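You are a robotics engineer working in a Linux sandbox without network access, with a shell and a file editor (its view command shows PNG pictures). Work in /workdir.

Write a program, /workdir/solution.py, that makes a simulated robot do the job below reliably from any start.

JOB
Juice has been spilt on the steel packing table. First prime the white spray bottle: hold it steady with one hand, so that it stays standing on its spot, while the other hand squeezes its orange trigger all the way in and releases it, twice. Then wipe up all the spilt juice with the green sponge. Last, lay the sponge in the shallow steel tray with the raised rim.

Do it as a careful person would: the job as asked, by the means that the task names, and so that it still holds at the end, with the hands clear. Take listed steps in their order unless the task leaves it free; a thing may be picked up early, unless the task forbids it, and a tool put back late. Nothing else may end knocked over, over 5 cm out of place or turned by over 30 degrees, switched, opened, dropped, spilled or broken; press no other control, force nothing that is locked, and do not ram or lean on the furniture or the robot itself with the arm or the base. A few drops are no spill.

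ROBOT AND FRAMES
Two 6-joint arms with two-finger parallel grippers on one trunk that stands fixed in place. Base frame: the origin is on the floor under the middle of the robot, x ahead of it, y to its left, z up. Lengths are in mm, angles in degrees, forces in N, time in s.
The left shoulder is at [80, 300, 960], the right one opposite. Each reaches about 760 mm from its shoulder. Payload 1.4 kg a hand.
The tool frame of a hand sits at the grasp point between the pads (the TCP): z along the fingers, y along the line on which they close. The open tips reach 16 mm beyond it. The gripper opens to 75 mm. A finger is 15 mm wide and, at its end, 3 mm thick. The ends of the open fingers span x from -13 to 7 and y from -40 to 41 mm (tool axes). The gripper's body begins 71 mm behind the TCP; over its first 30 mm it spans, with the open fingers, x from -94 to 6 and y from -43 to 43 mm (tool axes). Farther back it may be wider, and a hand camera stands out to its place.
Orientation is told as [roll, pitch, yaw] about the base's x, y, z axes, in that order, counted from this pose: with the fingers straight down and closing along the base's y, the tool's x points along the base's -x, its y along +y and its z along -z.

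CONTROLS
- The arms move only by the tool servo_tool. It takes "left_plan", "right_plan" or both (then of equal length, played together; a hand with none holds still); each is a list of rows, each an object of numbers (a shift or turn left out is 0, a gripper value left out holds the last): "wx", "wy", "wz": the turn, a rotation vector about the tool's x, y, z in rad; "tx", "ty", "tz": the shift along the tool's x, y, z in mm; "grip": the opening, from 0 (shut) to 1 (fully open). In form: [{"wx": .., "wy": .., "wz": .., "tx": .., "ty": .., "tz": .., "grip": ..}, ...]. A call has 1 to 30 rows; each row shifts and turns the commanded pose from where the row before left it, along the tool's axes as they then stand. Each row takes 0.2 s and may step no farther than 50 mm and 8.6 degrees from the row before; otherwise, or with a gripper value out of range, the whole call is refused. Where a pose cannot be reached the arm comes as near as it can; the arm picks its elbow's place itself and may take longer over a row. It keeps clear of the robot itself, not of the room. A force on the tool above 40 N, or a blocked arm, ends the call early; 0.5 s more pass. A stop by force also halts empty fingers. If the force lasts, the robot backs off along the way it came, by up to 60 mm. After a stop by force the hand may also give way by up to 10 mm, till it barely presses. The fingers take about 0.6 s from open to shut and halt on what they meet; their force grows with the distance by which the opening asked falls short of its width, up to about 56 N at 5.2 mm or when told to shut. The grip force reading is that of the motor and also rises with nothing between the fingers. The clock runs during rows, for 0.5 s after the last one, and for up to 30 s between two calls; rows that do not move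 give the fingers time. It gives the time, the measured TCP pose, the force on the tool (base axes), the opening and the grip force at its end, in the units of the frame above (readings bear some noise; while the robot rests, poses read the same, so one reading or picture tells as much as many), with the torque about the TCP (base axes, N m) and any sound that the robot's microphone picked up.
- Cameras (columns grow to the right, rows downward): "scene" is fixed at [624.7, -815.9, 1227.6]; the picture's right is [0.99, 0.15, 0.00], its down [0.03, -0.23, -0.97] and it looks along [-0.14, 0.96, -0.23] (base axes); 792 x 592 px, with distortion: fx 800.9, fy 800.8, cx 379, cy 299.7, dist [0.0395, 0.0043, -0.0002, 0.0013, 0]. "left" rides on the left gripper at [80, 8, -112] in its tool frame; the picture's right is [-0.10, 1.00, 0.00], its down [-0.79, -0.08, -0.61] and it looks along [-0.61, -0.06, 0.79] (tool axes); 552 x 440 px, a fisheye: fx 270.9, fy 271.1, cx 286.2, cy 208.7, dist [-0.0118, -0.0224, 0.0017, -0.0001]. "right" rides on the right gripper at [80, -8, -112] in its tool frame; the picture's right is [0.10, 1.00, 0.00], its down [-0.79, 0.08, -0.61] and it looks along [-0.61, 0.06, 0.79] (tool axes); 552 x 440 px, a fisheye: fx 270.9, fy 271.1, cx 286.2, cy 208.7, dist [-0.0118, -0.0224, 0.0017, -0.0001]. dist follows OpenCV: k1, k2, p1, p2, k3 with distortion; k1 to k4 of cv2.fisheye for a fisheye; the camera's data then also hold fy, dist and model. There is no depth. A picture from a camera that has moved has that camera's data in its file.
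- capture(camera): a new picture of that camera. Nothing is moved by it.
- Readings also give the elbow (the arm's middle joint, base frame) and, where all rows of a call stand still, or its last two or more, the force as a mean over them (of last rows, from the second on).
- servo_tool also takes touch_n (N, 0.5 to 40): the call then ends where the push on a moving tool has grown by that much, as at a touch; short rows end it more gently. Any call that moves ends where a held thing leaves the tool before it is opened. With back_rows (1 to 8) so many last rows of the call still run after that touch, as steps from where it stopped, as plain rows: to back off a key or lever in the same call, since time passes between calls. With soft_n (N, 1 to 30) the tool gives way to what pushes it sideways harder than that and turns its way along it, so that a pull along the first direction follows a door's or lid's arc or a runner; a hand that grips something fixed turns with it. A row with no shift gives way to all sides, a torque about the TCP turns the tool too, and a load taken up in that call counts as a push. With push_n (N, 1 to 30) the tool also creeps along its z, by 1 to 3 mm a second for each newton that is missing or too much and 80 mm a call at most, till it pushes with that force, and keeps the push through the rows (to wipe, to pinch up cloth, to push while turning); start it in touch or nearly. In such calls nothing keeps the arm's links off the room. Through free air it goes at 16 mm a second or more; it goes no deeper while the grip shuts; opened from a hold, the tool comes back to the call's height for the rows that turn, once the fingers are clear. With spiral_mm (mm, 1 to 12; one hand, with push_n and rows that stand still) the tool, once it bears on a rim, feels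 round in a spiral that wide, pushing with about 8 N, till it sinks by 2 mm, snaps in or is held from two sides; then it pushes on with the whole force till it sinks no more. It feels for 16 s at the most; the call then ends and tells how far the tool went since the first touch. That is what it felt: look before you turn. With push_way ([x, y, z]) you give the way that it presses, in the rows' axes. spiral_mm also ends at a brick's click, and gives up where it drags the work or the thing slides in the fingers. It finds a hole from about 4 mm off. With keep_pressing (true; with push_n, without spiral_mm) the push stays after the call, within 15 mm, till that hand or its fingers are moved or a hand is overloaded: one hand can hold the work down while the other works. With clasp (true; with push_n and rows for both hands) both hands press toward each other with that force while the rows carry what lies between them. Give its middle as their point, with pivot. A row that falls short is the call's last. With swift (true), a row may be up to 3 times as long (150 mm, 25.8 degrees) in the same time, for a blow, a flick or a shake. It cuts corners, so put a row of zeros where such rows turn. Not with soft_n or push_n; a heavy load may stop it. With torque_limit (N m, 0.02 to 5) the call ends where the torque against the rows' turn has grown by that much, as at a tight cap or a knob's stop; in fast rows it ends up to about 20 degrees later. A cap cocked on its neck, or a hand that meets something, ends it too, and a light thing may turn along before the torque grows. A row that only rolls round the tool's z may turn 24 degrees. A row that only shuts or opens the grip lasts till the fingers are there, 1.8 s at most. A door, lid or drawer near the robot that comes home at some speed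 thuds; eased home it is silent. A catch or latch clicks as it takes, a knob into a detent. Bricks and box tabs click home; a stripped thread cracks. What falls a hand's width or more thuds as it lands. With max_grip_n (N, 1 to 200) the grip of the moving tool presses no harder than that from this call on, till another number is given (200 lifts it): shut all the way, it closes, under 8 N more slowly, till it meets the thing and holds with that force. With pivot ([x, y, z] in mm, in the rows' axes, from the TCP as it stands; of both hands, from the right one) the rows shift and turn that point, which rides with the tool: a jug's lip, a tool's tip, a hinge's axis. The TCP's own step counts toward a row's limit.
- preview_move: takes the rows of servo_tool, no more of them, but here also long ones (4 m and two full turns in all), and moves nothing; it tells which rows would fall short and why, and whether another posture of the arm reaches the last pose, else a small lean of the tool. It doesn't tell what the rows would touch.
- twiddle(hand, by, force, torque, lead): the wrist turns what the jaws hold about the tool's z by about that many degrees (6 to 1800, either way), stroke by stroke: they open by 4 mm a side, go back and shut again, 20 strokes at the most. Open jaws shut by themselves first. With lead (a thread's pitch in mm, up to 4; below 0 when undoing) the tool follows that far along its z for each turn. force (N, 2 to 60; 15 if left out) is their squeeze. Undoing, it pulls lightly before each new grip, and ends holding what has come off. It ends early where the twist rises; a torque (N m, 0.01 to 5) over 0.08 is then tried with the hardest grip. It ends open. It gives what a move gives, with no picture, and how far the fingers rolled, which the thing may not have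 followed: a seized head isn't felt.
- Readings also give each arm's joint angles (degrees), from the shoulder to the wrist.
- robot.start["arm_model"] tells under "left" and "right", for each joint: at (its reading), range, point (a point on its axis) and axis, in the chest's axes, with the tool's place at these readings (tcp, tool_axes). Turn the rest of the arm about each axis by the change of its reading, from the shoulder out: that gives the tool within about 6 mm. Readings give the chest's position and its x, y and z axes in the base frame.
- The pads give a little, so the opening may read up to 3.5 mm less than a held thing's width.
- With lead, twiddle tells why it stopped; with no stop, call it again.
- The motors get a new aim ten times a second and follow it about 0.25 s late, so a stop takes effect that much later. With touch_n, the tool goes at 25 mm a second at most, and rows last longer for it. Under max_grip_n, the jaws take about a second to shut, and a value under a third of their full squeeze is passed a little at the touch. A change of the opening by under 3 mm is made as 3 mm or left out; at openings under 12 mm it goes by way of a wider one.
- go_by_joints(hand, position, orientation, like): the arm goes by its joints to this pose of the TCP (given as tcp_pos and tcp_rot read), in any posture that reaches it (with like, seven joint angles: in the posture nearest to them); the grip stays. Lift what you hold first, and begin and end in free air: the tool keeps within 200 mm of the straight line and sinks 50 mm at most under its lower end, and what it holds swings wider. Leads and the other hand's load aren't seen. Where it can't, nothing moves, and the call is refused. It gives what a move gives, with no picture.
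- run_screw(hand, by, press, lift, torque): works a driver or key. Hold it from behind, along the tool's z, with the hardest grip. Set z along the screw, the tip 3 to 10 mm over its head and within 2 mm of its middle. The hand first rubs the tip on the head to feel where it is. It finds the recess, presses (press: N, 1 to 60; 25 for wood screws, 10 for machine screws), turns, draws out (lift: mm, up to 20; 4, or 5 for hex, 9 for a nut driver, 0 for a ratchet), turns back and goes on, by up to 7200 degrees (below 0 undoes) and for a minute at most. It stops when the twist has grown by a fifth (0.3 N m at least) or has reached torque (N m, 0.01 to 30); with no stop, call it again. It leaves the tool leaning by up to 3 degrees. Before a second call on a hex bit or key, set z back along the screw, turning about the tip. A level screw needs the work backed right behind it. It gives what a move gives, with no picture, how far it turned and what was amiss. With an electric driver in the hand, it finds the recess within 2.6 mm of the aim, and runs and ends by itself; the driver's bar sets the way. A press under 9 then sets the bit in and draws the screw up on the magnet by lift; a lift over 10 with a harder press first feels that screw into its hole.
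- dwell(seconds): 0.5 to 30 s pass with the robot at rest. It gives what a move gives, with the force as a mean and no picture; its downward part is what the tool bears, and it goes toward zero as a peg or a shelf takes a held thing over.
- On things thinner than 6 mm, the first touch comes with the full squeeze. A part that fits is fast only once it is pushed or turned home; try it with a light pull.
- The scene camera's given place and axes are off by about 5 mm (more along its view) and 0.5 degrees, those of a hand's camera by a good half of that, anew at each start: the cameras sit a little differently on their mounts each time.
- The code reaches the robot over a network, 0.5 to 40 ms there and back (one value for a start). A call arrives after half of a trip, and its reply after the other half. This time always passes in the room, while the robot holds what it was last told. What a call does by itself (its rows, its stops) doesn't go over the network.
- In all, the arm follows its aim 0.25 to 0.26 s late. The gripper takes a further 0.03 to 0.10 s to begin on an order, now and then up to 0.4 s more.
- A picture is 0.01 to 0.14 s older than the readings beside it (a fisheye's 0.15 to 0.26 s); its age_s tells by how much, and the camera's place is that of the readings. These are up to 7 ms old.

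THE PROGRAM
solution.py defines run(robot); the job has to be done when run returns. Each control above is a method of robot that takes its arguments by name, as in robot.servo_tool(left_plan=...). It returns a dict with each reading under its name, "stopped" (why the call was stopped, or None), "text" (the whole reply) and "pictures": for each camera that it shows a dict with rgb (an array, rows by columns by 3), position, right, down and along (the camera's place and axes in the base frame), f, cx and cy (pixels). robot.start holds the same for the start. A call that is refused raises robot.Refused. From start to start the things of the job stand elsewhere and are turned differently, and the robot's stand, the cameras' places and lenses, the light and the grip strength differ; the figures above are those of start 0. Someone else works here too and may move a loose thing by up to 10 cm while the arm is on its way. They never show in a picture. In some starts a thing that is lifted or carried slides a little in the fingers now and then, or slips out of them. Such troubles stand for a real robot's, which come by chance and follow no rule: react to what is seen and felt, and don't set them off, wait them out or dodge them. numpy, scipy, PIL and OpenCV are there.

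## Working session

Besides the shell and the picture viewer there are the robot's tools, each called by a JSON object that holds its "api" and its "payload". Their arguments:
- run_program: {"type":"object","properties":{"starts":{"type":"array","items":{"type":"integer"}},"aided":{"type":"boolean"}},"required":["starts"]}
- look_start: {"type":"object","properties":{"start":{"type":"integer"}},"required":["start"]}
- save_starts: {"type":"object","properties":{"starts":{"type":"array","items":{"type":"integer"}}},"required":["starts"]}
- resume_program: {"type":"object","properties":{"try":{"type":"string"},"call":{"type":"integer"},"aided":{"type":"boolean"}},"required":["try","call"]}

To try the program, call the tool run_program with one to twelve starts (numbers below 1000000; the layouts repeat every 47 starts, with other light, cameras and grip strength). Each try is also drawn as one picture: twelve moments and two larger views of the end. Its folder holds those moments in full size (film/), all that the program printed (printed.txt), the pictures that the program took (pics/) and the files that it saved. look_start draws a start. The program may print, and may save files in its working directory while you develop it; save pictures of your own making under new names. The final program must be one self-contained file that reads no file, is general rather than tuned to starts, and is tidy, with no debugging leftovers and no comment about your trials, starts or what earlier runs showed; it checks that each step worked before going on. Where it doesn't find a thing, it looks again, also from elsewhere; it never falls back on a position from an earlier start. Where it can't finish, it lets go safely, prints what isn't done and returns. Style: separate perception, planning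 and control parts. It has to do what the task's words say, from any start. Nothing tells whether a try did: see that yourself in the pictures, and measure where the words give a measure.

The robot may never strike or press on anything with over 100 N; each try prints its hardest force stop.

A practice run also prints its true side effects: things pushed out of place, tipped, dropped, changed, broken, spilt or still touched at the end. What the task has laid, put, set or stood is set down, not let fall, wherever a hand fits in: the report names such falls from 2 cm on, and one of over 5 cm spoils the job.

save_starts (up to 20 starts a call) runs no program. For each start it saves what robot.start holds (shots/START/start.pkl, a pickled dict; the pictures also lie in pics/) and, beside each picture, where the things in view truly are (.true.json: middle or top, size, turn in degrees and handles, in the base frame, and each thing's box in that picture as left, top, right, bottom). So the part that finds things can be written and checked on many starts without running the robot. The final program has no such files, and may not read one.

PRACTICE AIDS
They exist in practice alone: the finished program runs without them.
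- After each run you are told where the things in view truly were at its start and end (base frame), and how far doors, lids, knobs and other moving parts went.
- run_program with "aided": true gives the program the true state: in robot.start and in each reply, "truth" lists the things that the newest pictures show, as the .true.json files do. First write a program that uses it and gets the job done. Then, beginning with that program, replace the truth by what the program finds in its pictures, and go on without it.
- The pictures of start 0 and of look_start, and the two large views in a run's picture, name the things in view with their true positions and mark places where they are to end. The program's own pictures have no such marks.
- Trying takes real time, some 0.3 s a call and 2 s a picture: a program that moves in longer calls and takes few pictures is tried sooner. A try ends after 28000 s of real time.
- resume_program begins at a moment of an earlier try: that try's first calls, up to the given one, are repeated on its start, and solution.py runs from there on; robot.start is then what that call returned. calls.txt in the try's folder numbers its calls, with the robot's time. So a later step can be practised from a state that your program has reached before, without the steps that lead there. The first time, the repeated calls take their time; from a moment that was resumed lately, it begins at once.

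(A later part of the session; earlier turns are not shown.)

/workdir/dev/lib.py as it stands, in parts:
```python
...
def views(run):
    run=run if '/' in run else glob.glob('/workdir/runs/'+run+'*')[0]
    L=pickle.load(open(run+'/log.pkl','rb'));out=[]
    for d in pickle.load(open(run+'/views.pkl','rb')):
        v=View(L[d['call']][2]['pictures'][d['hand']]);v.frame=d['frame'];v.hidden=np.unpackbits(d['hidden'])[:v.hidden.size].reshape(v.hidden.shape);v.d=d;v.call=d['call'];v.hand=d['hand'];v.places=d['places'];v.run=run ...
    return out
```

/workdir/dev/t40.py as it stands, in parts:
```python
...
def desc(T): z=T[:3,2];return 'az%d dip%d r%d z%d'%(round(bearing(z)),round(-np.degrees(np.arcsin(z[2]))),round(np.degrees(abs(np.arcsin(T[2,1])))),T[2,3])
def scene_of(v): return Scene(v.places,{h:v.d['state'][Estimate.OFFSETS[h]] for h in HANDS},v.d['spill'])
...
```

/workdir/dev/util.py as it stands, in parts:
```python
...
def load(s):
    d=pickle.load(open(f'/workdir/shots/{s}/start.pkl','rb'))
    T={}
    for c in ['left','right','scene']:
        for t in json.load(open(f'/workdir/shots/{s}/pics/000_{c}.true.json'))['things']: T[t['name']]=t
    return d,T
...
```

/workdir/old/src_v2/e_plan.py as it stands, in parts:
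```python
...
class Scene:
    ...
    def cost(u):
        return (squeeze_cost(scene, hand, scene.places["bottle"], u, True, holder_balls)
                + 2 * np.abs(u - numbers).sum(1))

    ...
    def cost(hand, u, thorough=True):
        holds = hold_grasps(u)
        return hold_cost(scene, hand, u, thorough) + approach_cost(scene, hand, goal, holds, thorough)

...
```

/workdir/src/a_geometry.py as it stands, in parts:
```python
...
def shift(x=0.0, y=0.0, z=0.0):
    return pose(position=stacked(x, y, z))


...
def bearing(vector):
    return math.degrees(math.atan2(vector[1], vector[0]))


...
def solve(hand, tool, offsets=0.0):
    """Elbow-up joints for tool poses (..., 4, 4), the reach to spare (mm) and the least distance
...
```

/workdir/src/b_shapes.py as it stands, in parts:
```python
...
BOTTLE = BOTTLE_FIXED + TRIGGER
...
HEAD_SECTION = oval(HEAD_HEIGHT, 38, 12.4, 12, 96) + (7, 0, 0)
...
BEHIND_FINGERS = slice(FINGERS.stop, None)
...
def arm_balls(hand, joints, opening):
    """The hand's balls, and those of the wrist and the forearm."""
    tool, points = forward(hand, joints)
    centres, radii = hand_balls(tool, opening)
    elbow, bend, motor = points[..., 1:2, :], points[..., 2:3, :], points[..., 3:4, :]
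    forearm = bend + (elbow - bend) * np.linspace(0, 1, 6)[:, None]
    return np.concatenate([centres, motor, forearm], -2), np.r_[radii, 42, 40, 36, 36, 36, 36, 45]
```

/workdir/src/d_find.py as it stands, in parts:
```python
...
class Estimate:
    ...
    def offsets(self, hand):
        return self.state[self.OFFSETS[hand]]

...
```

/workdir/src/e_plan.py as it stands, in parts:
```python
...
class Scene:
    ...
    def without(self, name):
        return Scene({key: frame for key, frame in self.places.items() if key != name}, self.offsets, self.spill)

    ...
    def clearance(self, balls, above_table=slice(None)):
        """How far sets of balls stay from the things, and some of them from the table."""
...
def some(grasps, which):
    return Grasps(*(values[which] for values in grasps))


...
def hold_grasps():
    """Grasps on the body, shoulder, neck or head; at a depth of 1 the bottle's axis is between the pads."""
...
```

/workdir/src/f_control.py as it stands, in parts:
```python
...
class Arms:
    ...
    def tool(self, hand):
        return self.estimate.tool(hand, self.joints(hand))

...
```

```bash
cd /workdir/dev && export OMP_NUM_THREADS=1 OPENBLAS_NUM_THREADS=1; cat > t41.py <<'E'
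from t40 import *
V=views('026_start324');S=scene_of(V[4]);start=S.places['bottle']
pool=some(hold_grasps(), hold_grasps().tool[:, 2, 3] > 230)
for k in range(len(pool.cost)):
    T=start@pool.tool[k];z=T[:3,2]
    if abs(bearing(z))<25 and z[2]>-0.05:
        q,sp,room=solve('left',T,S.offsets['left'])
        print('  ',desc(T),pool.tool[k][:2,3].round(),round(pool.cost[k],1),'spare',round(sp),round(room),[int(S.without('bottle').clearance(arm_balls('left',solve('left',T@shift(z=-b))[0],w),BEHIND_FINGERS).round()) for w in (75,46) for b in(0,30,85)])
print(BOTTLE[3].corners.min(0),BOTTLE[3].corners.max(0),HEAD_SECTION.min(0),HEAD_SECTION.max(0))
E
python3 t41.py; grep -n "carry\|hold\|plan\|astray" ../runs/026_start330/log.txt ../runs/026_start323/log.txt | cut -c1-200; cat ../src/f_control.py
```

```text
   az-21 dip-24 r0 z1151 [-29.   3.] 10.5 spare 8 31 [4, 20, 30, 4, 12, 23]
   az-21 dip-24 r0 z1151 [-24.   2.] 9.8 spare 3 24 [0, 17, 25, 0, 9, 19]
   az-21 dip-24 r0 z1151 [-17.   1.] 9.6 spare -3 12 [-2, 14, 20, -2, 7, 13]
   az-21 dip-24 r0 z1151 [-9. -0.] 9.6 spare -11 12 [-4, 9, 14, -4, 2, 6]
   az-21 dip-24 r0 z1151 [-1. -2.] 12.1 spare -19 12 [-5, 2, 9, -5, -1, 2]
   az-11 dip-24 r0 z1151 [-28.   1.] 4.2 spare 12 36 [3, 19, 28, 3, 13, 22]
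   az-11 dip-24 r0 z1151 [-23.   1.] 3.6 spare 7 31 [-1, 17, 24, -1, 11, 19]
   az-11 dip-24 r0 z1151 [-17.   0.] 3.3 spare 1 19 [-5, 14, 20, -5, 8, 14]
   az-11 dip-24 r0 z1151 [-9. -0.] 3.3 spare -7 12 [-6, 8, 14, -6, 5, 9]
   az-11 dip-24 r0 z1151 [-1. -1.] 6.2 spare -15 12 [-8, 1, 10, -8, 1, 5]
   az-1 dip-24 r0 z1151 [-27.   0.] 2.1 spare 9 33 [3, 19, 26, 3, 8, 18]
   az-1 dip-24 r0 z1151 [-22.   0.] 1.5 spare 5 27 [-1, 17, 23, -1, 8, 14]
   az-1 dip-24 r0 z1151 [-16.   0.] 1.2 spare -1 12 [-4, 14, 19, -4, 5, 10]
   az-1 dip-24 r0 z1151 [-8. -0.] 1.3 spare -9 12 [-6, 10, 15, -6, 3, 5]
   az-1 dip-24 r0 z1151 [-1.  0.] 4.0 spare -16 12 [-8, 2, 11, -8, 1, 2]
   az9 dip-24 r0 z1151 [-28.  -1.] 4.2 spare 1 20 [6, 15, 25, 4, 5, 20]
   az9 dip-24 r0 z1151 [-23.  -1.] 3.6 spare -3 12 [4, 13, 21, 3, 3, 16]
   az9 dip-24 r0 z1151 [-17.  -0.] 3.3 spare -9 12 [3, 11, 16, 3, 1, 9]
   az9 dip-24 r0 z1151 [-9.  0.] 3.3 spare -16 12 [1, 8, 11, 1, -3, 2]
   az9 dip-24 r0 z1151 [-1.  1.] 6.2 spare -24 12 [-1, 3, 6, -1, -5, -2]
   az19 dip-24 r0 z1151 [-29.  -3.] 10.5 spare -13 12 [16, 12, 24, 7, 5, 22]
   az19 dip-24 r0 z1151 [-24.  -2.] 9.8 spare -17 12 [14, 10, 22, 7, 2, 19]
   az19 dip-24 r0 z1151 [-17.  -1.] 9.6 spare -23 12 [12, 7, 16, 7, -2, 12]
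   az19 dip-24 r0 z1151 [-9.  0.] 9.6 spare -30 12 [10, 7, 8, 7, -3, 5]
   az19 dip-24 r0 z1151 [-1.  2.] 12.3 spare -38 12 [7, 8, 2, 5, -3, -1]
   az-21 dip-12 r0 z1153 [-30.   3.] 10.4 spare -1 12 [17, 28, 35, 17, 21, 34]
   az-21 dip-12 r0 z1153 [-25.   3.] 9.7 spare -6 12 [15, 27, 35, 15, 19, 30]
   az-21 dip-12 r0 z1153 [-18.   1.] 9.4 spare -12 12 [13, 24, 32, 13, 17, 25]
   az-21 dip-12 r0 z1153 [-10.   0.] 9.4 spare -19 12 [10, 20, 27, 10, 14, 20]
   az-21 dip-12 r0 z1153 [-2. -1.] 9.8 spare -27 12 [8, 13, 23, 8, 12, 16]
   az-11 dip-12 r0 z1153 [-29.   2.] 4.1 spare 3 23 [15, 29, 35, 15, 22, 33]
   az-11 dip-12 r0 z1153 [-24.   1.] 3.4 spare -2 12 [13, 28, 35, 13, 22, 30]
   az-11 dip-12 r0 z1153 [-18.   1.] 3.1 spare -8 12 [11, 26, 34, 11, 21, 26]
   az-11 dip-12 r0 z1153 [-10.  -0.] 3.1 spare -15 12 [8, 19, 29, 8, 18, 22]
   az-11 dip-12 r0 z1153 [-2. -1.] 3.6 spare -23 12 [6, 12, 25, 6, 12, 19]
   az-1 dip-12 r0 z1153 [-28.   0.] 2.0 spare 0 13 [15, 27, 35, 15, 17, 29]
   az-1 dip-12 r0 z1153 [-23.   0.] 1.4 spare -4 12 [14, 26, 34, 14, 16, 26]
   az-1 dip-12 r0 z1153 [-17.   0.] 1.0 spare -10 12 [11, 25, 30, 11, 16, 22]
   az-1 dip-12 r0 z1153 [-9. -0.] 1.0 spare -17 12 [9, 20, 26, 9, 13, 17]
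   az-1 dip-12 r0 z1153 [-2.  0.] 1.3 spare -24 12 [7, 13, 24, 7, 13, 14]
   az9 dip-12 r0 z1153 [-29.  -2.] 4.1 spare -7 12 [22, 23, 35, 12, 14, 31]
   az9 dip-12 r0 z1153 [-24.  -1.] 3.4 spare -11 12 [20, 21, 31, 12, 12, 26]
   az9 dip-12 r0 z1153 [-18.  -1.] 3.1 spare -17 12 [18, 20, 27, 11, 10, 21]
   az9 dip-12 r0 z1153 [-10.   0.] 3.1 spare -24 12 [15, 18, 22, 11, 8, 16]
   az9 dip-12 r0 z1153 [-2.  1.] 3.6 spare -31 12 [13, 16, 18, 11, 6, 10]
   az19 dip-12 r0 z1153 [-30.  -3.] 10.4 spare -20 12 [24, 19, 35, 13, 14, 35]
   az19 dip-12 r0 z1153 [-25.  -3.] 9.7 spare -24 12 [23, 17, 32, 13, 13, 30]
   az19 dip-12 r0 z1153 [-18.  -1.] 9.4 spare -30 12 [22, 17, 27, 13, 10, 25]
   az19 dip-12 r0 z1153 [-10.  -0.] 9.4 spare -37 12 [19, 17, 20, 13, 8, 19]
   az19 dip-12 r0 z1153 [-2.  1.] 9.9 spare -44 12 [16, 16, 15, 11, 6, 14]
   az-21 dip0 r0 z1155 [-30.   3.] 10.3 spare -25 12 [28, 35, 35, 21, 30, 35]
   az-21 dip0 r0 z1155 [-25.   3.] 9.7 spare -30 12 [26, 35, 35, 19, 28, 35]
   az-21 dip0 r0 z1155 [-19.   1.] 9.4 spare -36 12 [24, 32, 35, 18, 26, 35]
   az-21 dip0 r0 z1155 [-11.   0.] 9.4 spare -43 12 [22, 30, 35, 16, 23, 33]
   az-21 dip0 r0 z1155 [-3. -1.] 9.4 spare -50 12 [20, 27, 35, 13, 20, 30]
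   az-11 dip0 r0 z1155 [-29.   2.] 4.0 spare -22 12 [29, 35, 35, 21, 30, 35]
   az-11 dip0 r0 z1155 [-25.   1.] 3.4 spare -26 12 [27, 35, 35, 20, 30, 35]
   az-11 dip0 r0 z1155 [-18.   1.] 3.1 spare -32 12 [25, 35, 35, 19, 28, 35]
   az-11 dip0 r0 z1155 [-10.  -0.] 3.1 spare -39 12 [22, 33, 35, 17, 26, 35]
   az-11 dip0 r0 z1155 [-2. -1.] 3.1 spare -46 12 [19, 29, 35, 14, 23, 33]
   az-1 dip0 r0 z1155 [-28.   0.] 2.0 spare -24 12 [29, 35, 35, 19, 26, 35]
   az-1 dip0 r0 z1155 [-24.   0.] 1.3 spare -29 12 [27, 34, 35, 18, 25, 35]
   az-1 dip0 r0 z1155 [-18.   0.] 1.0 spare -34 12 [25, 33, 35, 17, 23, 34]
   az-1 dip0 r0 z1155 [-10.  -0.] 1.0 spare -41 12 [22, 31, 35, 16, 21, 30]
   az-1 dip0 r0 z1155 [-2.  0.] 1.0 spare -48 12 [19, 30, 35, 14, 20, 27]
   az9 dip0 r0 z1155 [-29.  -2.] 4.0 spare -31 12 [27, 29, 35, 17, 21, 35]
   az9 dip0 r0 z1155 [-25.  -1.] 3.4 spare -35 12 [25, 29, 35, 17, 20, 35]
   az9 dip0 r0 z1155 [-18.  -1.] 3.1 spare -41 12 [23, 28, 35, 16, 18, 35]
   az9 dip0 r0 z1155 [-10.   0.] 3.1 spare -48 12 [19, 27, 34, 14, 16, 30]
   az9 dip0 r0 z1155 [-2.  1.] 3.1 spare -55 12 [16, 26, 30, 11, 16, 26]
   az19 dip0 r0 z1155 [-30.  -3.] 10.3 spare -43 12 [21, 27, 35, 16, 17, 35]
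   az19 dip0 r0 z1155 [-25.  -3.] 9.7 spare -48 12 [19, 26, 35, 14, 16, 35]
   az19 dip0 r0 z1155 [-19.  -1.] 9.4 spare -53 12 [16, 26, 35, 12, 15, 35]
   az19 dip0 r0 z1155 [-11.  -0.] 9.4 spare -60 12 [13, 25, 34, 8, 15, 33]
   az19 dip0 r0 z1155 [-3.  1.] 9.4 spare -67 12 [10, 23, 30, 5, 14, 28]
[-30.7 -12.4 235.4] [ 46.   12.4 269.7] [-31.  -12.4 255. ] [ 45.   12.4 255. ]
../runs/026_start330/log.txt:12:12 22s plan 1.67 right az0 dip0 r0 z135 | az-97 dip-8 r0 z198
../runs/026_start330/log.txt:13:12 22s carry left az-20 dip-24 r0 z251 [-160.   -48.    29.8]
../runs/026_start330/log.txt:22:33 71s hold 24.8 24.0 30.2
../runs/026_start330/log.txt:27:71 126s plan 2.73 right az10 dip0 r0 z135 | az-90 dip0 r6 z194
../runs/026_start330/log.txt:36:106 169s hold 41.69 46.5 19.3
../runs/026_start330/log.txt:54:157 231s astray 178.36 18.89
../runs/026_start330/log.txt:55:157 231s carry left az-10 dip-12 r0 z253 [171.5  48.9 -18.8]
../runs/026_start330/log.txt:64:186 268s hold 24.8 24.2 29.6
../runs/026_start330/log.txt:69:229 325s astray 7.4 6.5
../runs/026_start323/log.txt:8:10 22s plan 2.59 left az-180 dip24 r0 z258 | az-97 dip-16 r0 z202
../runs/026_start323/log.txt:9:10 22s carry left az-180 dip-12 r0 z185 [-100.  -60.    0.]
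../runs/026_start323/log.txt:18:39 67s hold 27.6 30.2 36.3
../runs/026_start323/log.txt:23:83 118s plan 2.54 left az-180 dip12 r0 z256 | az-90 dip-16 r0 z202
../runs/026_start323/log.txt:32:117 162s hold 24.8 23.9 19.6
../runs/026_start323/log.txt:52:172 230s astray 111.26 8.49
../runs/026_start323/log.txt:53:172 230s carry left az-180 dip-12 r0 z185 [87.1 65.8  8.4]
../runs/026_start323/log.txt:62:196 263s hold 27.6 30.2 35.9
../runs/026_start323/log.txt:67:245 325s astray 87.85 25.69
../runs/026_start323/log.txt:68:245 325s carry left az-180 dip-12 r0 z185 [ 70.3  47.8 -17.6]
../runs/026_start323/log.txt:77:271 358s hold 27.6 30.2 33.5
../runs/026_start323/log.txt:82:303 400s astray 4.43 8.41


# =============================================================================
# CONTROL
# =============================================================================

class Arms:
    """Moves the hands to true poses, going by the readings and the estimate of their errors."""

    # How far each joint's aim has to lead before the joint overcomes its friction.
    SLACK = np.radians([0.15, 0.7, 0.45, 0.35, 0.2, 0.15])
    # The elbow is never aimed quite straight, from where it might fold the wrong way.
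    LEAST_ELBOW = FOREARM_CRANK + math.radians(11)

    def __init__(self, robot):
        self.robot, self.readings, self.estimate = robot, dict(robot.start), Estimate()
        self.aim, self.lead = {}, {}
        for hand in HANDS:
            self.start_over(hand)

    def start_over(self, hand):
        """At the start and after a stop, the motors aim at the pose that they read."""
        self.aim[hand], self.lead[hand] = solve(hand, self.read_pose(hand))[0], np.zeros(6)

    def joints(self, hand):
        return np.radians(np.delete(self.readings[hand + "_joint angles"], 2))

    def read_pose(self, hand):
        rotation = Rotation.from_euler("xyz", self.readings[hand + "_tcp_rot"], degrees=True).as_matrix()
        return pose(rotation @ FINGERS_DOWN, self.readings[hand + "_tcp_pos"])

    def tool(self, hand):
        return self.estimate.tool(hand, self.joints(hand))

    def opening(self, hand):
        return self.readings[hand + "_width"]

    def grip_force(self, hand):
        return self.readings[hand + "_finger_force"]

    def holds(self, hand):
        return self.grip_force(hand) > 2.5 and self.opening(hand) > 12

    def balls(self, hand):
        joints = self.joints(hand) + self.estimate.offsets(hand)
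        centres, radii = arm_balls(hand, joints, self.opening(hand))
        return apply(self.tool(hand) @ inverse(forward(hand, joints)[0]), centres), radii

    def strain(self, hand):
        """How far the aim has run ahead of joints that are laden or blocked."""
        return self.aim[hand] - self.lead[hand] - self.joints(hand)

    def servo(self, hand, path, openings=None, **options):
        """Steps through rows of joint readings, taking up the slack; tells whether it got to the last."""
        joints, lead, slack = self.joints(hand), self.lead[hand], self.SLACK.copy()
        slack[1] *= np.linalg.norm(self.tool(hand)[:2, 3] - (TURRET_X, SIDE[hand] * TURRET_Y)) / 650
        aims, strain = [self.aim[hand]], self.strain(hand)
        for before, after in zip([joints, *path], path):
            lead = np.clip(lead + 3 * (after - before), -slack, slack)
            ahead = after + lead + strain
            ahead += max(self.LEAST_ELBOW - ahead[2], 0) * np.array([0, -0.49, 1, -0.51, 0, 0])
            aims.append(np.clip(ahead, JOINT_LOW, JOINT_HIGH))
        poses = forward(hand, aims)[0]
        rows = [dict(zip(("tx", "ty", "tz", "wx", "wy", "wz"), difference(inverse(before) @ after, pose()).tolist()))
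                for before, after in zip(poses, poses[1:])]
        for row, opening in zip(rows, [] if openings is None else openings):
            row["grip"] = float(np.clip(opening / FULL_OPENING, 0, 1))
        for first in range(0, len(rows), 30):
            reply = self.robot.servo_tool(**{hand + "_plan": rows[first:first + 30]}, **options)
            self.readings.update(reply)
            if reply["stopped"] or "out of reach" in reply["text"]:
                LOG("servo stop", hand, reply["stopped"], [l for l in reply["text"].split("\n") if "reach" in l])
                self.start_over(hand)
                return False
        self.aim[hand], self.lead[hand] = aims[-1], lead
        return True

    def follow(self, hand, tools, step=24.0):
        """Moves along true poses by step mm a row at most, and comes to rest; tells whether nothing stopped it."""
        corners = np.array([self.joints(hand)] + [self.estimate.reading(hand, tool) for tool in tools])
        poses = forward(hand, corners)[0]
        rows = np.r_[0, np.cumsum([np.max(np.divide(gap(*pair), (step, step / 5))) + 1e-6
                                   for pair in zip(poses, poses[1:])])]
        marks = np.interp(np.linspace(0, rows[-1], math.ceil(rows[-1]) + 1)[1:-1], rows, range(len(rows)))
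        path = [solve(hand, between(poses[int(mark)], poses[int(mark) + 1], mark % 1))[0] for mark in marks]
        return self.servo(hand, path + [corners[-1]] * 2)

    def by_wrist(self, hand, point):
        """The pose nearest to a point that the wrist, which sticks the least, gets to alone."""
        here = self.tool(hand)
        joints = solve(hand, here)[0]
        rate = slope(lambda q: forward(hand, q)[0][:3, 3], joints)[:, 3:5]
        change = np.r_[0, 0, 0, np.linalg.lstsq(rate, point - here[:3, 3], rcond=None)[0], 0]
        return forward(hand, joints + change)[0] @ inverse(forward(hand, joints)[0]) @ here

    def settle(self, hand, tool, leeway=6.0):
        """Moves straight to a true pose and makes up for what the soft joints fall short, an empty
        hand's last millimetres by the wrist. Tells whether it got there, within leeway or, laden, 14 mm."""
        laden, moved, made_up = self.holds(hand), True, 0.0
        for tolerance in np.linspace(1, 2, 8):
            here = self.tool(hand)
            error = (inverse(here) @ tool)[:3, 3]
            depth, aside = abs(error[2]), math.hypot(*error[:2])
            if max(depth / 2.2, aside / (3 if laden else 10), gap(here, tool)[1] / 3.5) > tolerance:
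                target = tool
            elif aside > tolerance and not laden:
                target = self.by_wrist(hand, tool[:3, 3])
            else:
                break
            moved = self.follow(hand, [target], 10)
            made_up += gap(self.tool(hand), tool)[0]
            if not moved or made_up > 50:
                break
        arrived = moved and gap(self.tool(hand), tool)[0] < (14 if laden else leeway)
        if not arrived and not laden:
            self.relax(hand)
        return arrived

    def relax(self, hand, down=0.0):
        """Takes the strain off an arm, and lowers its hand by down."""
        self.follow(hand, [shift(z=-down) @ self.estimate.tool(hand, self.joints(hand) - self.strain(hand))], 6)

    def nudge(self, hand, vector, step=12.0):
        """Shifts a hand's aim; against something firm, that changes how hard it presses."""
        return self.follow(hand, [shift(*vector) @ self.tool(hand)], step)

    def grip(self, hand, opening, force=200):
        self.servo(hand, [self.joints(hand)] * 2, [opening] * 2, max_grip_n=force)
        return self.opening(hand)

    def open_to(self, hand, opening):
        if abs(self.opening(hand) - opening) > 3:
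            self.grip(hand, opening)
```

```bash
cd /workdir/dev && export OMP_NUM_THREADS=1 OPENBLAS_NUM_THREADS=1; sed -n 50,84p ../runs/026_start323/log.txt | cut -c1-160; cat pos.py; python3 pos.py 026_start323 l 194 242
```

```text
172 230s track sealer 0.86 291 [ 1.7 -1.9 -4.9 -0.2 -0.1  0.4]
172 230s find bottle [0.9, 0.83]
172 230s astray 111.26 8.49
172 230s carry left az-180 dip-12 r0 z185 [87.1 65.8  8.4]
175 242s track bottle 0.8 223 [-2.5  1.7  1.4  0.   0.  -0.3]
177 244s track bottle 0.79 230 [-3.2  0.1  1.4  0.  -0.   0.6]
179 246s track bottle 0.88 290 [-5.   2.8 -1.4  0.4 -0.2  0.2]
181 248s track bottle 0.67 257 [-2.4  0.   0.5 -0.   0.   0.3]
184 251s track bottle 0.8 251 [-4.  -1.3 -1.7  0.1  0.  -0.4]
188 254s track bottle 0.84 220 [-0.7 -0.2 -1.5  0.1  0.   0.7]
192 258s track bottle 0.88 198 [-0.2 -0.7  1.2  0.   0.   0.3]
194 260s track bottle 0.86 156 [-0.2  1.  -0.2  0.1  0.1  0.6]
196 263s hold 27.6 30.2 35.9
197 263s track bottle 0.91 107 [ 0.1 -0.4  0.4  0.   0.   0.6]
245 325s track sealer 0.66 270 [ 1.1  2.5  4.6 -0.2 -0.1 -1.4]
245 325s track sealer 0.86 290 [ 0.3 -0.5 -0.7 -0.2 -0.1  0.4]
245 325s find bottle [0.87, 0.83]
245 325s astray 87.85 25.69
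245 325s carry left az-180 dip-12 r0 z185 [ 70.3  47.8 -17.6]
248 335s track bottle 0.88 222 [-2.2  2.4  0.2 -0.   0.   0.3]
250 337s track bottle 0.84 229 [-1.3 -0.7  0.1 -0.   0.   0.1]
252 338s track bottle 0.8 271 [-5.   1.   0.1 -0.  -0.   1. ]
254 340s track bottle 0.66 263 [-4.9  0.6 -1.7 -0.1 -0.1  0.1]
257 343s track bottle 0.74 248 [-5.   0.7 -4.1 -0.1 -0.1 -0.6]
261 347s track bottle 0.73 222 [ 0.4 -0.6  0.9 -0.1 -0.1 -0.2]
264 350s track bottle 0.75 194 [-0.2 -0.4  0.3 -0.2 -0.1 -1.3]
269 354s track bottle 0.9 156 [-0.  -0.7  0.1 -0.  -0.1 -0.5]
271 358s hold 27.6 30.2 33.5
272 358s track bottle 0.88 109 [-0.1 -0.1  0.3  0.  -0.1 -1. ]
303 400s track sealer 0.78 276 [ 0.2  0.6  3.1 -0.1 -0.  -0.9]
303 400s track sealer 0.86 291 [ 0.8 -0.7  0.1 -0.2 -0.1  0.4]
303 400s find bottle [0.84, 0.81]
303 400s astray 4.43 8.41
307 411s track sealer 0.78 184 [-4.5  0.3  0.1  0.1  0.  -0.2]
307 411s track sealer 0.84 159 [ 1.5 -3.1  0.2 -0.1 -0.1  0.2]
from lib import *
run=glob.glob('/workdir/runs/'+sys.argv[1]+'*')[0];L=pickle.load(open(run+'/log.pkl','rb'));h={'l':'left','r':'right'}[sys.argv[2]];last=L[0][2]
for i,(n,k,r) in enumerate(L):
    if n=='servo_tool' and int(sys.argv[3])<=i<=int(sys.argv[4]) and (h+'_plan' in k or len(sys.argv)>5):
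        T=rd(last,h);A=T.copy()
        for w in k.get(h+'_plan',[]): T=T@pose(turn([w['wx'],w['wy'],w['wz']]),(w['tx'],w['ty'],w['tz']))
        print(i,'ask',err(T,A)[:3].round().astype(int),np.array(r[h+'_tcp_pos']).round().astype(int),np.degrees(rq(r,h)),'sp',int(solve(h,rd(r,h))[1]),'F',np.round(r[h+'_ft_force']).astype(int),r[h+'_width'],r[h+'_finger_force'],'STOP' if r['stopped'] else '')
    if 'time_s' in r:last=r
195 ask [0 0 0] [ 608  201 1091] [  0.   21.9 112.  -59.   56.7  12.8] sp 178 F [-5  0  0] 39.7 0.0 
196 ask [0 0 0] [ 608  201 1091] [  0.   21.9 111.9 -58.9  56.7  12.8] sp 178 F [-3  0 -1] 30.2 35.9 
198 ask [-3  0 24] [ 609  201 1092] [  0.   21.4 111.3 -56.6  56.7  12.4] sp 175 F [ 0  1 -5] 30.2 36.0 
199 ask [ 0  0 13] [ 610  202 1093] [  0.   20.5 110.3 -52.8  56.7  11.8] sp 172 F [ 0  1 -5] 30.2 35.7 
200 ask [ 0  0 13] [ 610  203 1094] [  0.   19.6 109.3 -48.6  57.   11.4] sp 169 F [ 1  1 -6] 30.2 35.8 
201 ask [ 0  0 13] [ 611  203 1095] [ -0.1  18.9 108.  -44.4  57.3  11.3] sp 164 F [ 1  1 -8] 30.2 36.2 
202 ask [ 1  0 13] [ 610  203 1096] [  0.   18.2 106.6 -40.   57.3  11.3] sp 160 F [-1  0 -8] 30.2 35.7 
203 ask [ 1  0 13] [ 610  203 1098] [  0.   17.7 104.9 -35.7  57.3  11.3] sp 154 F [  3   1 -10] 30.2 35.8 
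204 ask [ 1  0 13] [ 607  202 1129] [ -0.1  15.6 102.  -32.6  56.8  12. ] sp 145 F [ 2  0 -5] 31.5 36.4 
205 ask [ -6  -2 -32] [ 602  193 1128] [  0.5  18.7 109.6 -56.2  55.9  14.9] sp 170 F [0 0 0] 31.5 35.9 
206 ask [  8  11 -15] [ 604  196 1127] [  0.3  18.9 109.6 -56.4  56.4  14.3] sp 170 F [-4 -3 -1] 31.5 36.0 
207 ask [  5   4 -12] [ 606  197 1127] [  0.1  19.3 108.9 -56.   56.3  13.8] sp 168 F [-6 -2 -2] 31.5 35.6 
208 ask [  0   2 -19] [ 607  198 1126] [  0.1  19.4 109.  -55.9  56.4  13.6] sp 168 F [-2 -1  3] 31.5 35.7 
209 ask [12  8 -6] [ 616  207 1125] [ -0.5  20.4 107.  -54.   57.   12.7] sp 161 F [-6 -2  1] 31.5 35.6 
210 ask [ -1  -1 -19] [ 616  207 1124] [ -0.6  20.5 107.  -54.1  57.   12.7] sp 161 F [-6 -2  7] 31.5 35.8 
211 ask [  1  -1 -11] [ 616  207 1124] [ -0.6  20.7 107.  -54.7  56.8  12.8] sp 161 F [-4 -2  6] 31.5 35.9 
212 ask [  1   0 -11] [ 616  207 1124] [ -0.7  20.9 107.1 -55.1  56.7  12.8] sp 161 F [-1 -2  7] 31.5 36.1 
213 ask [  1  -1 -10] [ 616  207 1123] [ -0.6  20.9 107.1 -55.1  56.7  12.8] sp 162 F [-1 -2  8] 31.5 36.5 
214 ask [12  8 -2] [ 625  211 1123] [ -1.1  22.2 104.7 -53.4  56.6  12.4] sp 154 F [-6 -2  7] 31.5 36.5 
215 ask [  0   2 -17] [ 625  213 1122] [ -1.3  22.3 104.8 -53.7  56.6  12.9] sp 154 F [-4 -2  8] 31.5 36.0 
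216 ask [ 1  1 -9] [ 625  213 1122] [ -1.3  22.3 104.9 -53.9  56.6  12.9] sp 154 F [-4 -2 10] 31.5 36.1 
217 ask [ 1  0 -9] [ 625  213 1121] [ -1.3  22.3 105.  -53.9  56.9  13. ] sp 155 F [-2 -4 11] 31.5 36.1 
218 ask [ 1  0 -8] [ 625  213 1120] [ -1.3  22.4 105.1 -53.7  56.9  12.9] sp 155 F [-4 -3 12] 31.5 36.1 
219 ask [ 1  0 -6] [ 625  213 1120] [ -1.3  22.4 105.1 -53.6  56.9  12.9] sp 155 F [-4 -3 12] 31.5 36.4 
220 ask [11  6  3] [ 633  216 1120] [ -1.5  23.6 102.8 -52.2  57.2  13.3] sp 148 F [-8 -3 12] 31.7 36.9 
221 ask [ 2  2 -9] [ 634  218 1120] [ -1.8  23.9 102.4 -52.2  56.8  13.3] sp 146 F [-7 -5 12] 31.9 38.4 
222 ask [  1   2 -12] [ 634  220 1119] [ -1.9  24.  103.1 -53.6  57.   13.2] sp 149 F [-3 -3 14] 31.9 39.0 
223 ask [ 2  0 -1] [ 635  220 1119] [ -1.9  24.  102.8 -52.8  57.1  13.1] sp 147 F [-8 -3 12] 31.9 38.8 
224 ask [ 0 -1 -8] [ 636  221 1118] [ -1.9  24.1 102.4 -52.1  57.3  12.8] sp 147 F [-5 -5 16] 32.1 39.8 
225 ask [9 5 2] [ 644  227 1118] [ -2.5  25.7 100.2 -51.7  57.2  12.9] sp 140 F [-6 -5 14] 32.8 38.0 
226 ask [ -1  -1 -12] [ 643  227 1118] [ -2.5  25.6 100.7 -52.4  57.2  12.9] sp 141 F [-4 -4 17] 32.8 37.5 
227 ask [ 1  0 -1] [ 643  227 1118] [ -2.5  25.6 100.6 -52.   57.2  12.8] sp 141 F [-5 -4 14] 32.8 37.9 
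228 ask [11  7  2] [ 652  229 1118] [ -2.7  26.9  97.6 -49.1  57.   13. ] sp 132 F [-7 -5 15] 33.0 38.6 
229 ask [ 2  4 -8] [ 651  231 1117] [ -2.9  27.1  98.5 -51.5  57.2  13.1] sp 134 F [-5 -5 17] 33.2 39.9 
230 ask [3 2 1] [ 653  232 1117] [ -3.   27.5  97.9 -51.2  57.3  13.1] sp 133 F [-7 -5 16] 33.2 40.7 
231 ask [ 9  7 -2] [ 664  240 1117] [ -3.4  29.   95.  -48.9  58.5  12.8] sp 124 F [-5 -6 15] 33.6 38.7 
232 ask [ 7  5 -1] [ 671  249 1115] [ -4.2  30.6  93.1 -48.9  58.5  12.8] sp 118 F [-4 -6 16] 34.2 36.2 
233 ask [8 4 1] [ 680  258 1113] [ -5.   32.3  90.  -46.4  58.2  13. ] sp 110 F [-4 -5 16] 35.5 37.8 
234 ask [-2 -8 -2] [ 679  257 1112] [ -4.9  32.3  90.9 -48.3  58.2  12.6] sp 112 F [-2 -2 18] 35.7 40.2 
235 ask [11  8  6] [ 689  262 1110] [ -5.2  34.   87.3 -44.8  58.5  12.6] sp 102 F [-4 -4 17] 36.3 37.4 
236 ask [10  6  4] [ 696  268 1108] [ -5.9  35.8  85.1 -44.7  58.2  13.8] sp 96 F [-7 -2 18] 37.0 35.6 
237 ask [-52  -6 150] [ 686  261 1118] [ -5.7  34.3  87.7 -48.5  57.2  16.4] sp 103 F [-5 -1  1] 34.9 34.5 
238 ask [0 0 0] [ 687  264 1118] [ -5.7  34.3  87.7 -48.7  57.7  14.9] sp 104 F [-4 -1  1] 40.3 2.6 
239 ask [0 0 0] [ 688  265 1117] [ -5.8  34.3  87.7 -48.3  57.7  14.3] sp 103 F [-5 -1  0] 46.2 0.2 
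240 ask [-72  41 -49] [ 622  308 1087] [-11.8  26.  110.6 -65.9  53.8  15.6] sp 173 F [5 0 3] 47.0 4.5 
241 ask [ 0  0 -1] [ 621  312 1070] [-12.2  26.1 111.5 -63.1  53.5  14. ] sp 176 F [1 0 1] 75.0 0.3 
242 ask [-266  -96   79] [ 356  217 1145] [ 18.8 -34.1 114.5  32.7  97.8   7.6] sp 186 F [2 1 2] 75.0 0.0 
```

View /workdir/runs/026_start323/film.png

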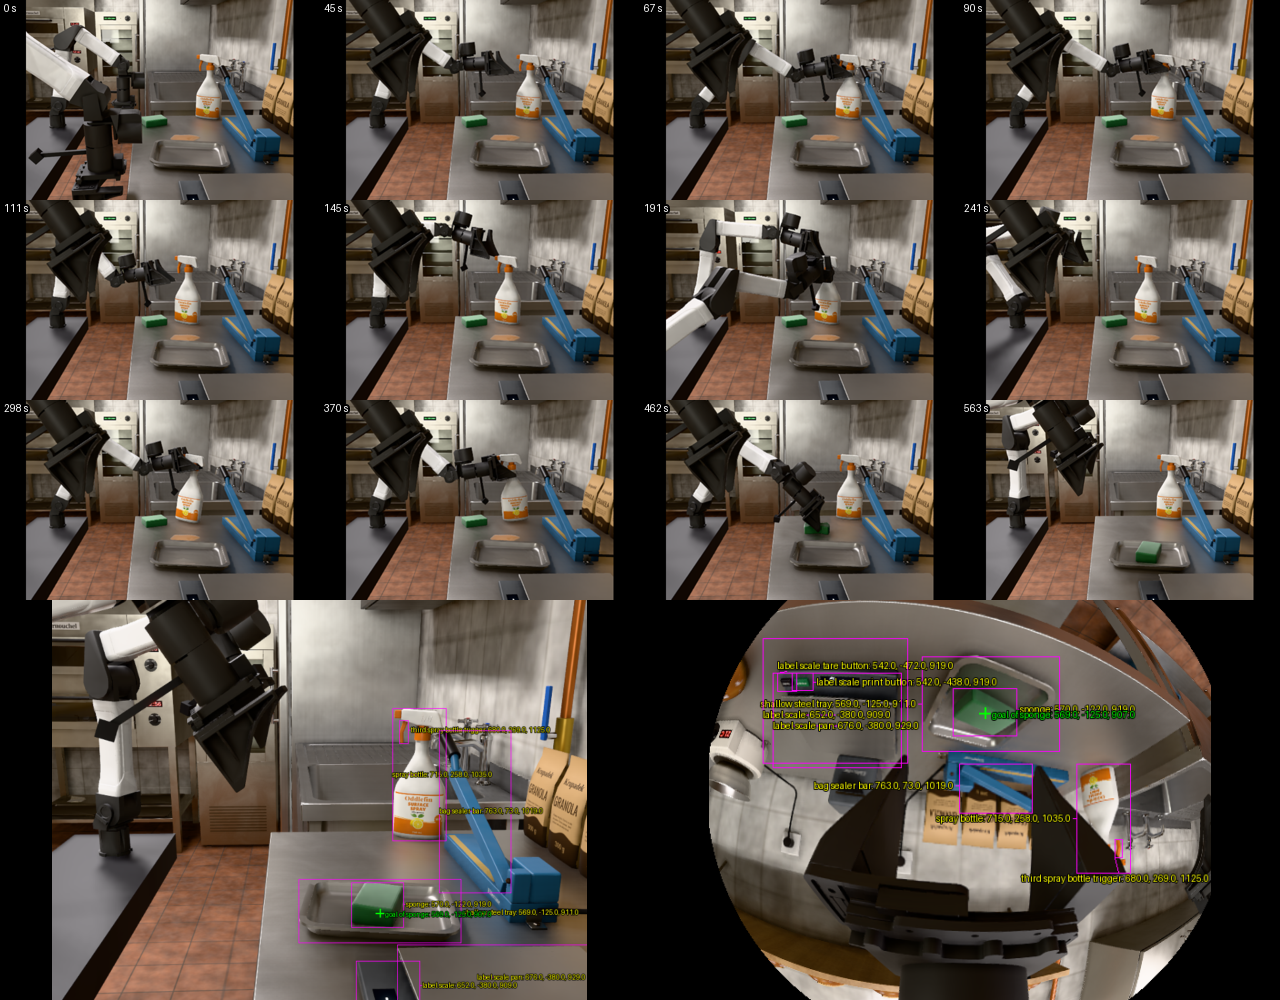

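```bash
cd /workdir/dev && export OMP_NUM_THREADS=1 OPENBLAS_NUM_THREADS=1; cat > t42.py <<'E'
from lib import *
import re
for run in sorted(sum([glob.glob('/workdir/runs/'+a+'*') for a in sys.argv[1:]],[])):
    try: T=open(run+'/log.txt').read().split('\n')
    except: continue
    if not any(' carry ' in l for l in T): continue
    L=pickle.load(open(run+'/log.pkl','rb'));c=None
    for l in T:
        w=l.split()
        if len(w)>2 and w[2]=='carry': c=l
        if len(w)>2 and w[2]=='plan': c=None
        if c and len(w)>2 and w[2]=='hold':
            h=c.split()[3];i=int(w[0]);z0=L[i][2][h+'_tcp_pos'][2];o=[]
            for n,k,r in L[i+1:]:
                if n!='servo_tool' or h+'_plan' not in k: continue
                if 'grip' in k[h+'_plan'][0]: break
                o.append((round(r[h+'_tcp_pos'][2]-z0),round(r[h+'_ft_force'][2])))
            o=np.array(o)
            print(run[-12:],' '.join(c.split()[3:]),'n',len(o),'z',' '.join(map(str,o[:14,0])),'| max',o[:,0].max(),'late',o[len(o)//2:-1,0].min() if len(o)>3 else '',o[len(o)//2:-1,0].max() if len(o)>3 else '','end',o[-1,0],'F',o[:-1,1].min(),o[:-1,1].max());c=None
E
python3 t42.py 020 021 026
```

```text
020_start301 left az-40 dip-12 r0 z185 [ 0. 0. 59.7] n 10 z 1 0 -1 -1 -1 -1 -1 -1 -1 -2 | max 1 late -1 -1 end -2 F -4 -1
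020_start301 left az-40 dip-12 r0 z185 [ -1.3 0. -60.5] n 9 z 2 1 0 0 0 1 1 2 2 | max 2 late 0 2 end 2 F -5 0
020_start303 left az-60 dip-12 r0 z185 [ 0. 0. 44.8] n 7 z 1 0 -1 -2 -2 -2 -3 | max 1 late -2 -2 end -3 F -4 0
020_start303 left az-60 dip-12 r0 z185 [ 0. 0. -43.1] n 6 z 1 1 1 2 3 2 | max 3 late 2 3 end 2 F -4 1
020_start304 left az-10 dip-24 r0 z251 [-140. -48. 14.9] n 36 z 0 2 2 3 4 6 7 8 10 11 16 5 11 13 | max 34 late 15 34 end 2 F -11 -1
020_start304 left az-10 dip-24 r0 z251 [145.5 37.4 -15.5] n 35 z 2 3 5 6 8 9 10 14 16 13 15 24 18 16 | max 31 late 6 31 end 0 F -10 -4
020_start308 left az-80 dip0 r0 z187 [-32. -16. -29.8] n 19 z 2 2 3 3 4 5 6 6 7 7 9 14 10 18 | max 29 late 7 29 end -4 F -12 -3
020_start308 left az-80 dip-12 r0 z185 [-7.2 5.8 -1.7] n 10 z 3 4 5 6 8 9 10 7 7 15 | max 15 late 7 10 end 15 F -9 -2
020_start308 left az-80 dip0 r0 z187 [ 59.1 -39.4 -67.9] n 20 z 2 3 4 6 11 10 10 10 14 16 16 18 20 20 | max 29 late 16 29 end 9 F -11 -4
020_start308 left az-80 dip-12 r0 z185 [-12.8 12.3 -1.5] n 16 z 2 4 4 6 8 13 10 10 11 14 12 12 15 12 | max 15 late 11 15 end 3 F -11 -3
020_start308 left az-80 dip0 r0 z187 [25.7 20.6 28.8] n 21 z 2 4 10 11 11 11 12 12 12 13 14 14 14 14 | max 19 late 14 19 end 8 F -11 -2
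021_start308 left az-80 dip0 r0 z187 [-32. -16. -29.8] n 20 z 2 3 3 4 4 5 6 7 8 8 15 12 21 18 | max 28 late 12 28 end -4 F -10 0
021_start308 left az-80 dip-12 r0 z185 [-12.1 -1.5 -3.7] n 14 z 3 4 5 6 8 9 11 6 7 12 15 10 17 0 | max 17 late 6 17 end 0 F -9 -4
021_start308 left az-80 dip-12 r0 z185 [-12.5 5.3 -15.1] n 15 z 2 4 5 6 8 9 6 6 8 10 12 21 17 17 | max 21 late 6 21 end -4 F -10 -4
021_start308 left az-80 dip0 r0 z187 [25.3 21.2 46.2] n 19 z 1 3 5 7 9 11 7 8 10 15 14 16 17 20 | max 27 late 14 27 end 5 F -11 -4
021_start312 left az100 dip-12 r0 z185 [-24. 0. -44.8] n 22 z 2 3 4 5 5 6 7 6 8 8 9 17 12 15 | max 29 late 12 29 end -4 F -10 -4
021_start312 left az100 dip-12 r0 z185 [18.8 8.1 42.7] n 21 z 3 3 5 7 10 11 6 7 8 13 10 19 19 14 | max 27 late 10 27 end 4 F -11 -2
021_start315 left az90 dip-12 r0 z185 [-16. -16. -14.9] n 14 z 2 3 4 5 6 8 6 10 12 14 22 20 23 -1 | max 23 late 10 23 end -1 F -10 -3
021_start315 left az90 dip-12 r0 z185 [ 9. 19.3 8.8] n 16 z 2 3 4 6 7 16 6 7 14 22 25 23 15 23 | max 25 late 14 25 end 0 F -10 -3
021_start316 left az-80 dip-12 r0 z185 [-16. 0. -44.8] n 17 z 2 3 4 5 7 8 9 7 12 13 12 16 16 17 | max 26 late 12 26 end 2 F -12 -4
021_start316 left az-80 dip-12 r0 z185 [ 2.8 14.6 44.7] n 20 z 2 4 4 5 6 7 9 6 7 11 12 14 22 18 | max 25 late 12 25 end -1 F -11 -4
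021_start317 left az-80 dip0 r0 z187 [ 0. 0. -29.8] n 7 z 2 1 1 0 -1 0 -1 | max 2 late -1 0 end -1 F -2 0
021_start317 left az-80 dip0 r0 z187 [-2.1 -1.8 29.6] n 5 z 1 1 1 0 0 | max 1 late 0 1 end 0 F -2 0
021_start320 left az-180 dip0 r0 z187 [ 0. 0. -29.8] n 7 z 2 1 1 1 1 1 0 | max 2 late 1 1 end 0 F -3 0
021_start320 left az-180 dip0 r0 z187 [-0.4 -1.7 32. ] n 7 z 2 2 1 2 2 1 0 | max 2 late 1 2 end 0 F -4 1
021_start321 left az0 dip-12 r0 z253 [-120. -80. 44.8] n 41 z 3 3 2 3 3 4 5 6 6 8 15 10 12 10 | max 38 late 18 38 end -3 F -11 1
021_start321 left az0 dip-12 r0 z185 [-10.1 -33.9 -3.8] n 14 z 1 2 3 4 5 6 16 27 18 18 16 12 15 0 | max 27 late 12 27 end 0 F -11 -4
021_start321 left az0 dip-12 r0 z253 [131.1 78.3 -45.6] n 29 z 1 2 3 4 4 10 11 12 15 16 13 21 14 12 | max 21 late 2 21 end 4 F -11 -2
026_start323 left az-180 dip-12 r0 z185 [-100. -60. 0.] n 35 z 2 2 3 4 5 6 8 6 13 12 16 10 28 28 | max 28 late 24 26 end 22 F -10 0
026_start323 left az-180 dip-12 r0 z185 [87.1 65.8 8.4] n 40 z 1 2 3 4 5 7 38 37 36 36 34 34 33 32 | max 38 late 16 29 end 27 F -10 18
026_start323 left az-180 dip-12 r0 z185 [ 70.3 47.8 -17.6] n 23 z 2 2 3 4 5 6 7 7 9 13 15 25 13 14 | max 25 late 13 25 end 2 F -12 -4
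026_start329 left az-90 dip0 r0 z187 [ 0. 0. -59.7] n 8 z 1 3 4 5 5 4 5 3 | max 5 late 4 5 end 3 F -3 1
026_start329 left az-90 dip0 r0 z187 [11.9 -6.1 55.7] n 21 z 2 3 4 4 6 6 10 5 6 9 19 17 22 18 | max 23 late 17 23 end -4 F -13 -3
026_start330 left az-20 dip-24 r0 z251 [-160. -48. 29.8] n 30 z 2 3 4 6 6 7 8 10 13 5 5 7 14 16 | max 36 late 17 36 end 10 F -10 -2
026_start330 left az-10 dip-12 r0 z253 [171.5 48.9 -18.8] n 35 z 2 3 4 6 8 9 20 11 14 19 24 18 15 15 | max 29 late 6 29 end 1 F -12 -4
026_start332 left az-80 dip0 r0 z187 [ 0. 0. 29.8] n 6 z 1 2 2 2 2 0 | max 2 late 2 2 end 0 F -4 0
026_start332 left az-80 dip0 r0 z187 [ 0. 0. -30.6] n 6 z 2 2 1 1 0 0 | max 2 late 0 1 end 0 F -4 0
026_start334 left az-10 dip-12 r0 z185 [ 0. 0. 74.6] n 13 z 2 4 3 4 4 5 4 4 4 3 2 0 -1 | max 5 late 0 4 end -1 F -5 0
026_start334 left az-10 dip-12 r0 z185 [ 0. 0. -74.4] n 12 z 2 2 3 5 6 5 5 6 5 4 2 1 | max 6 late 2 6 end 1 F -4 0
```

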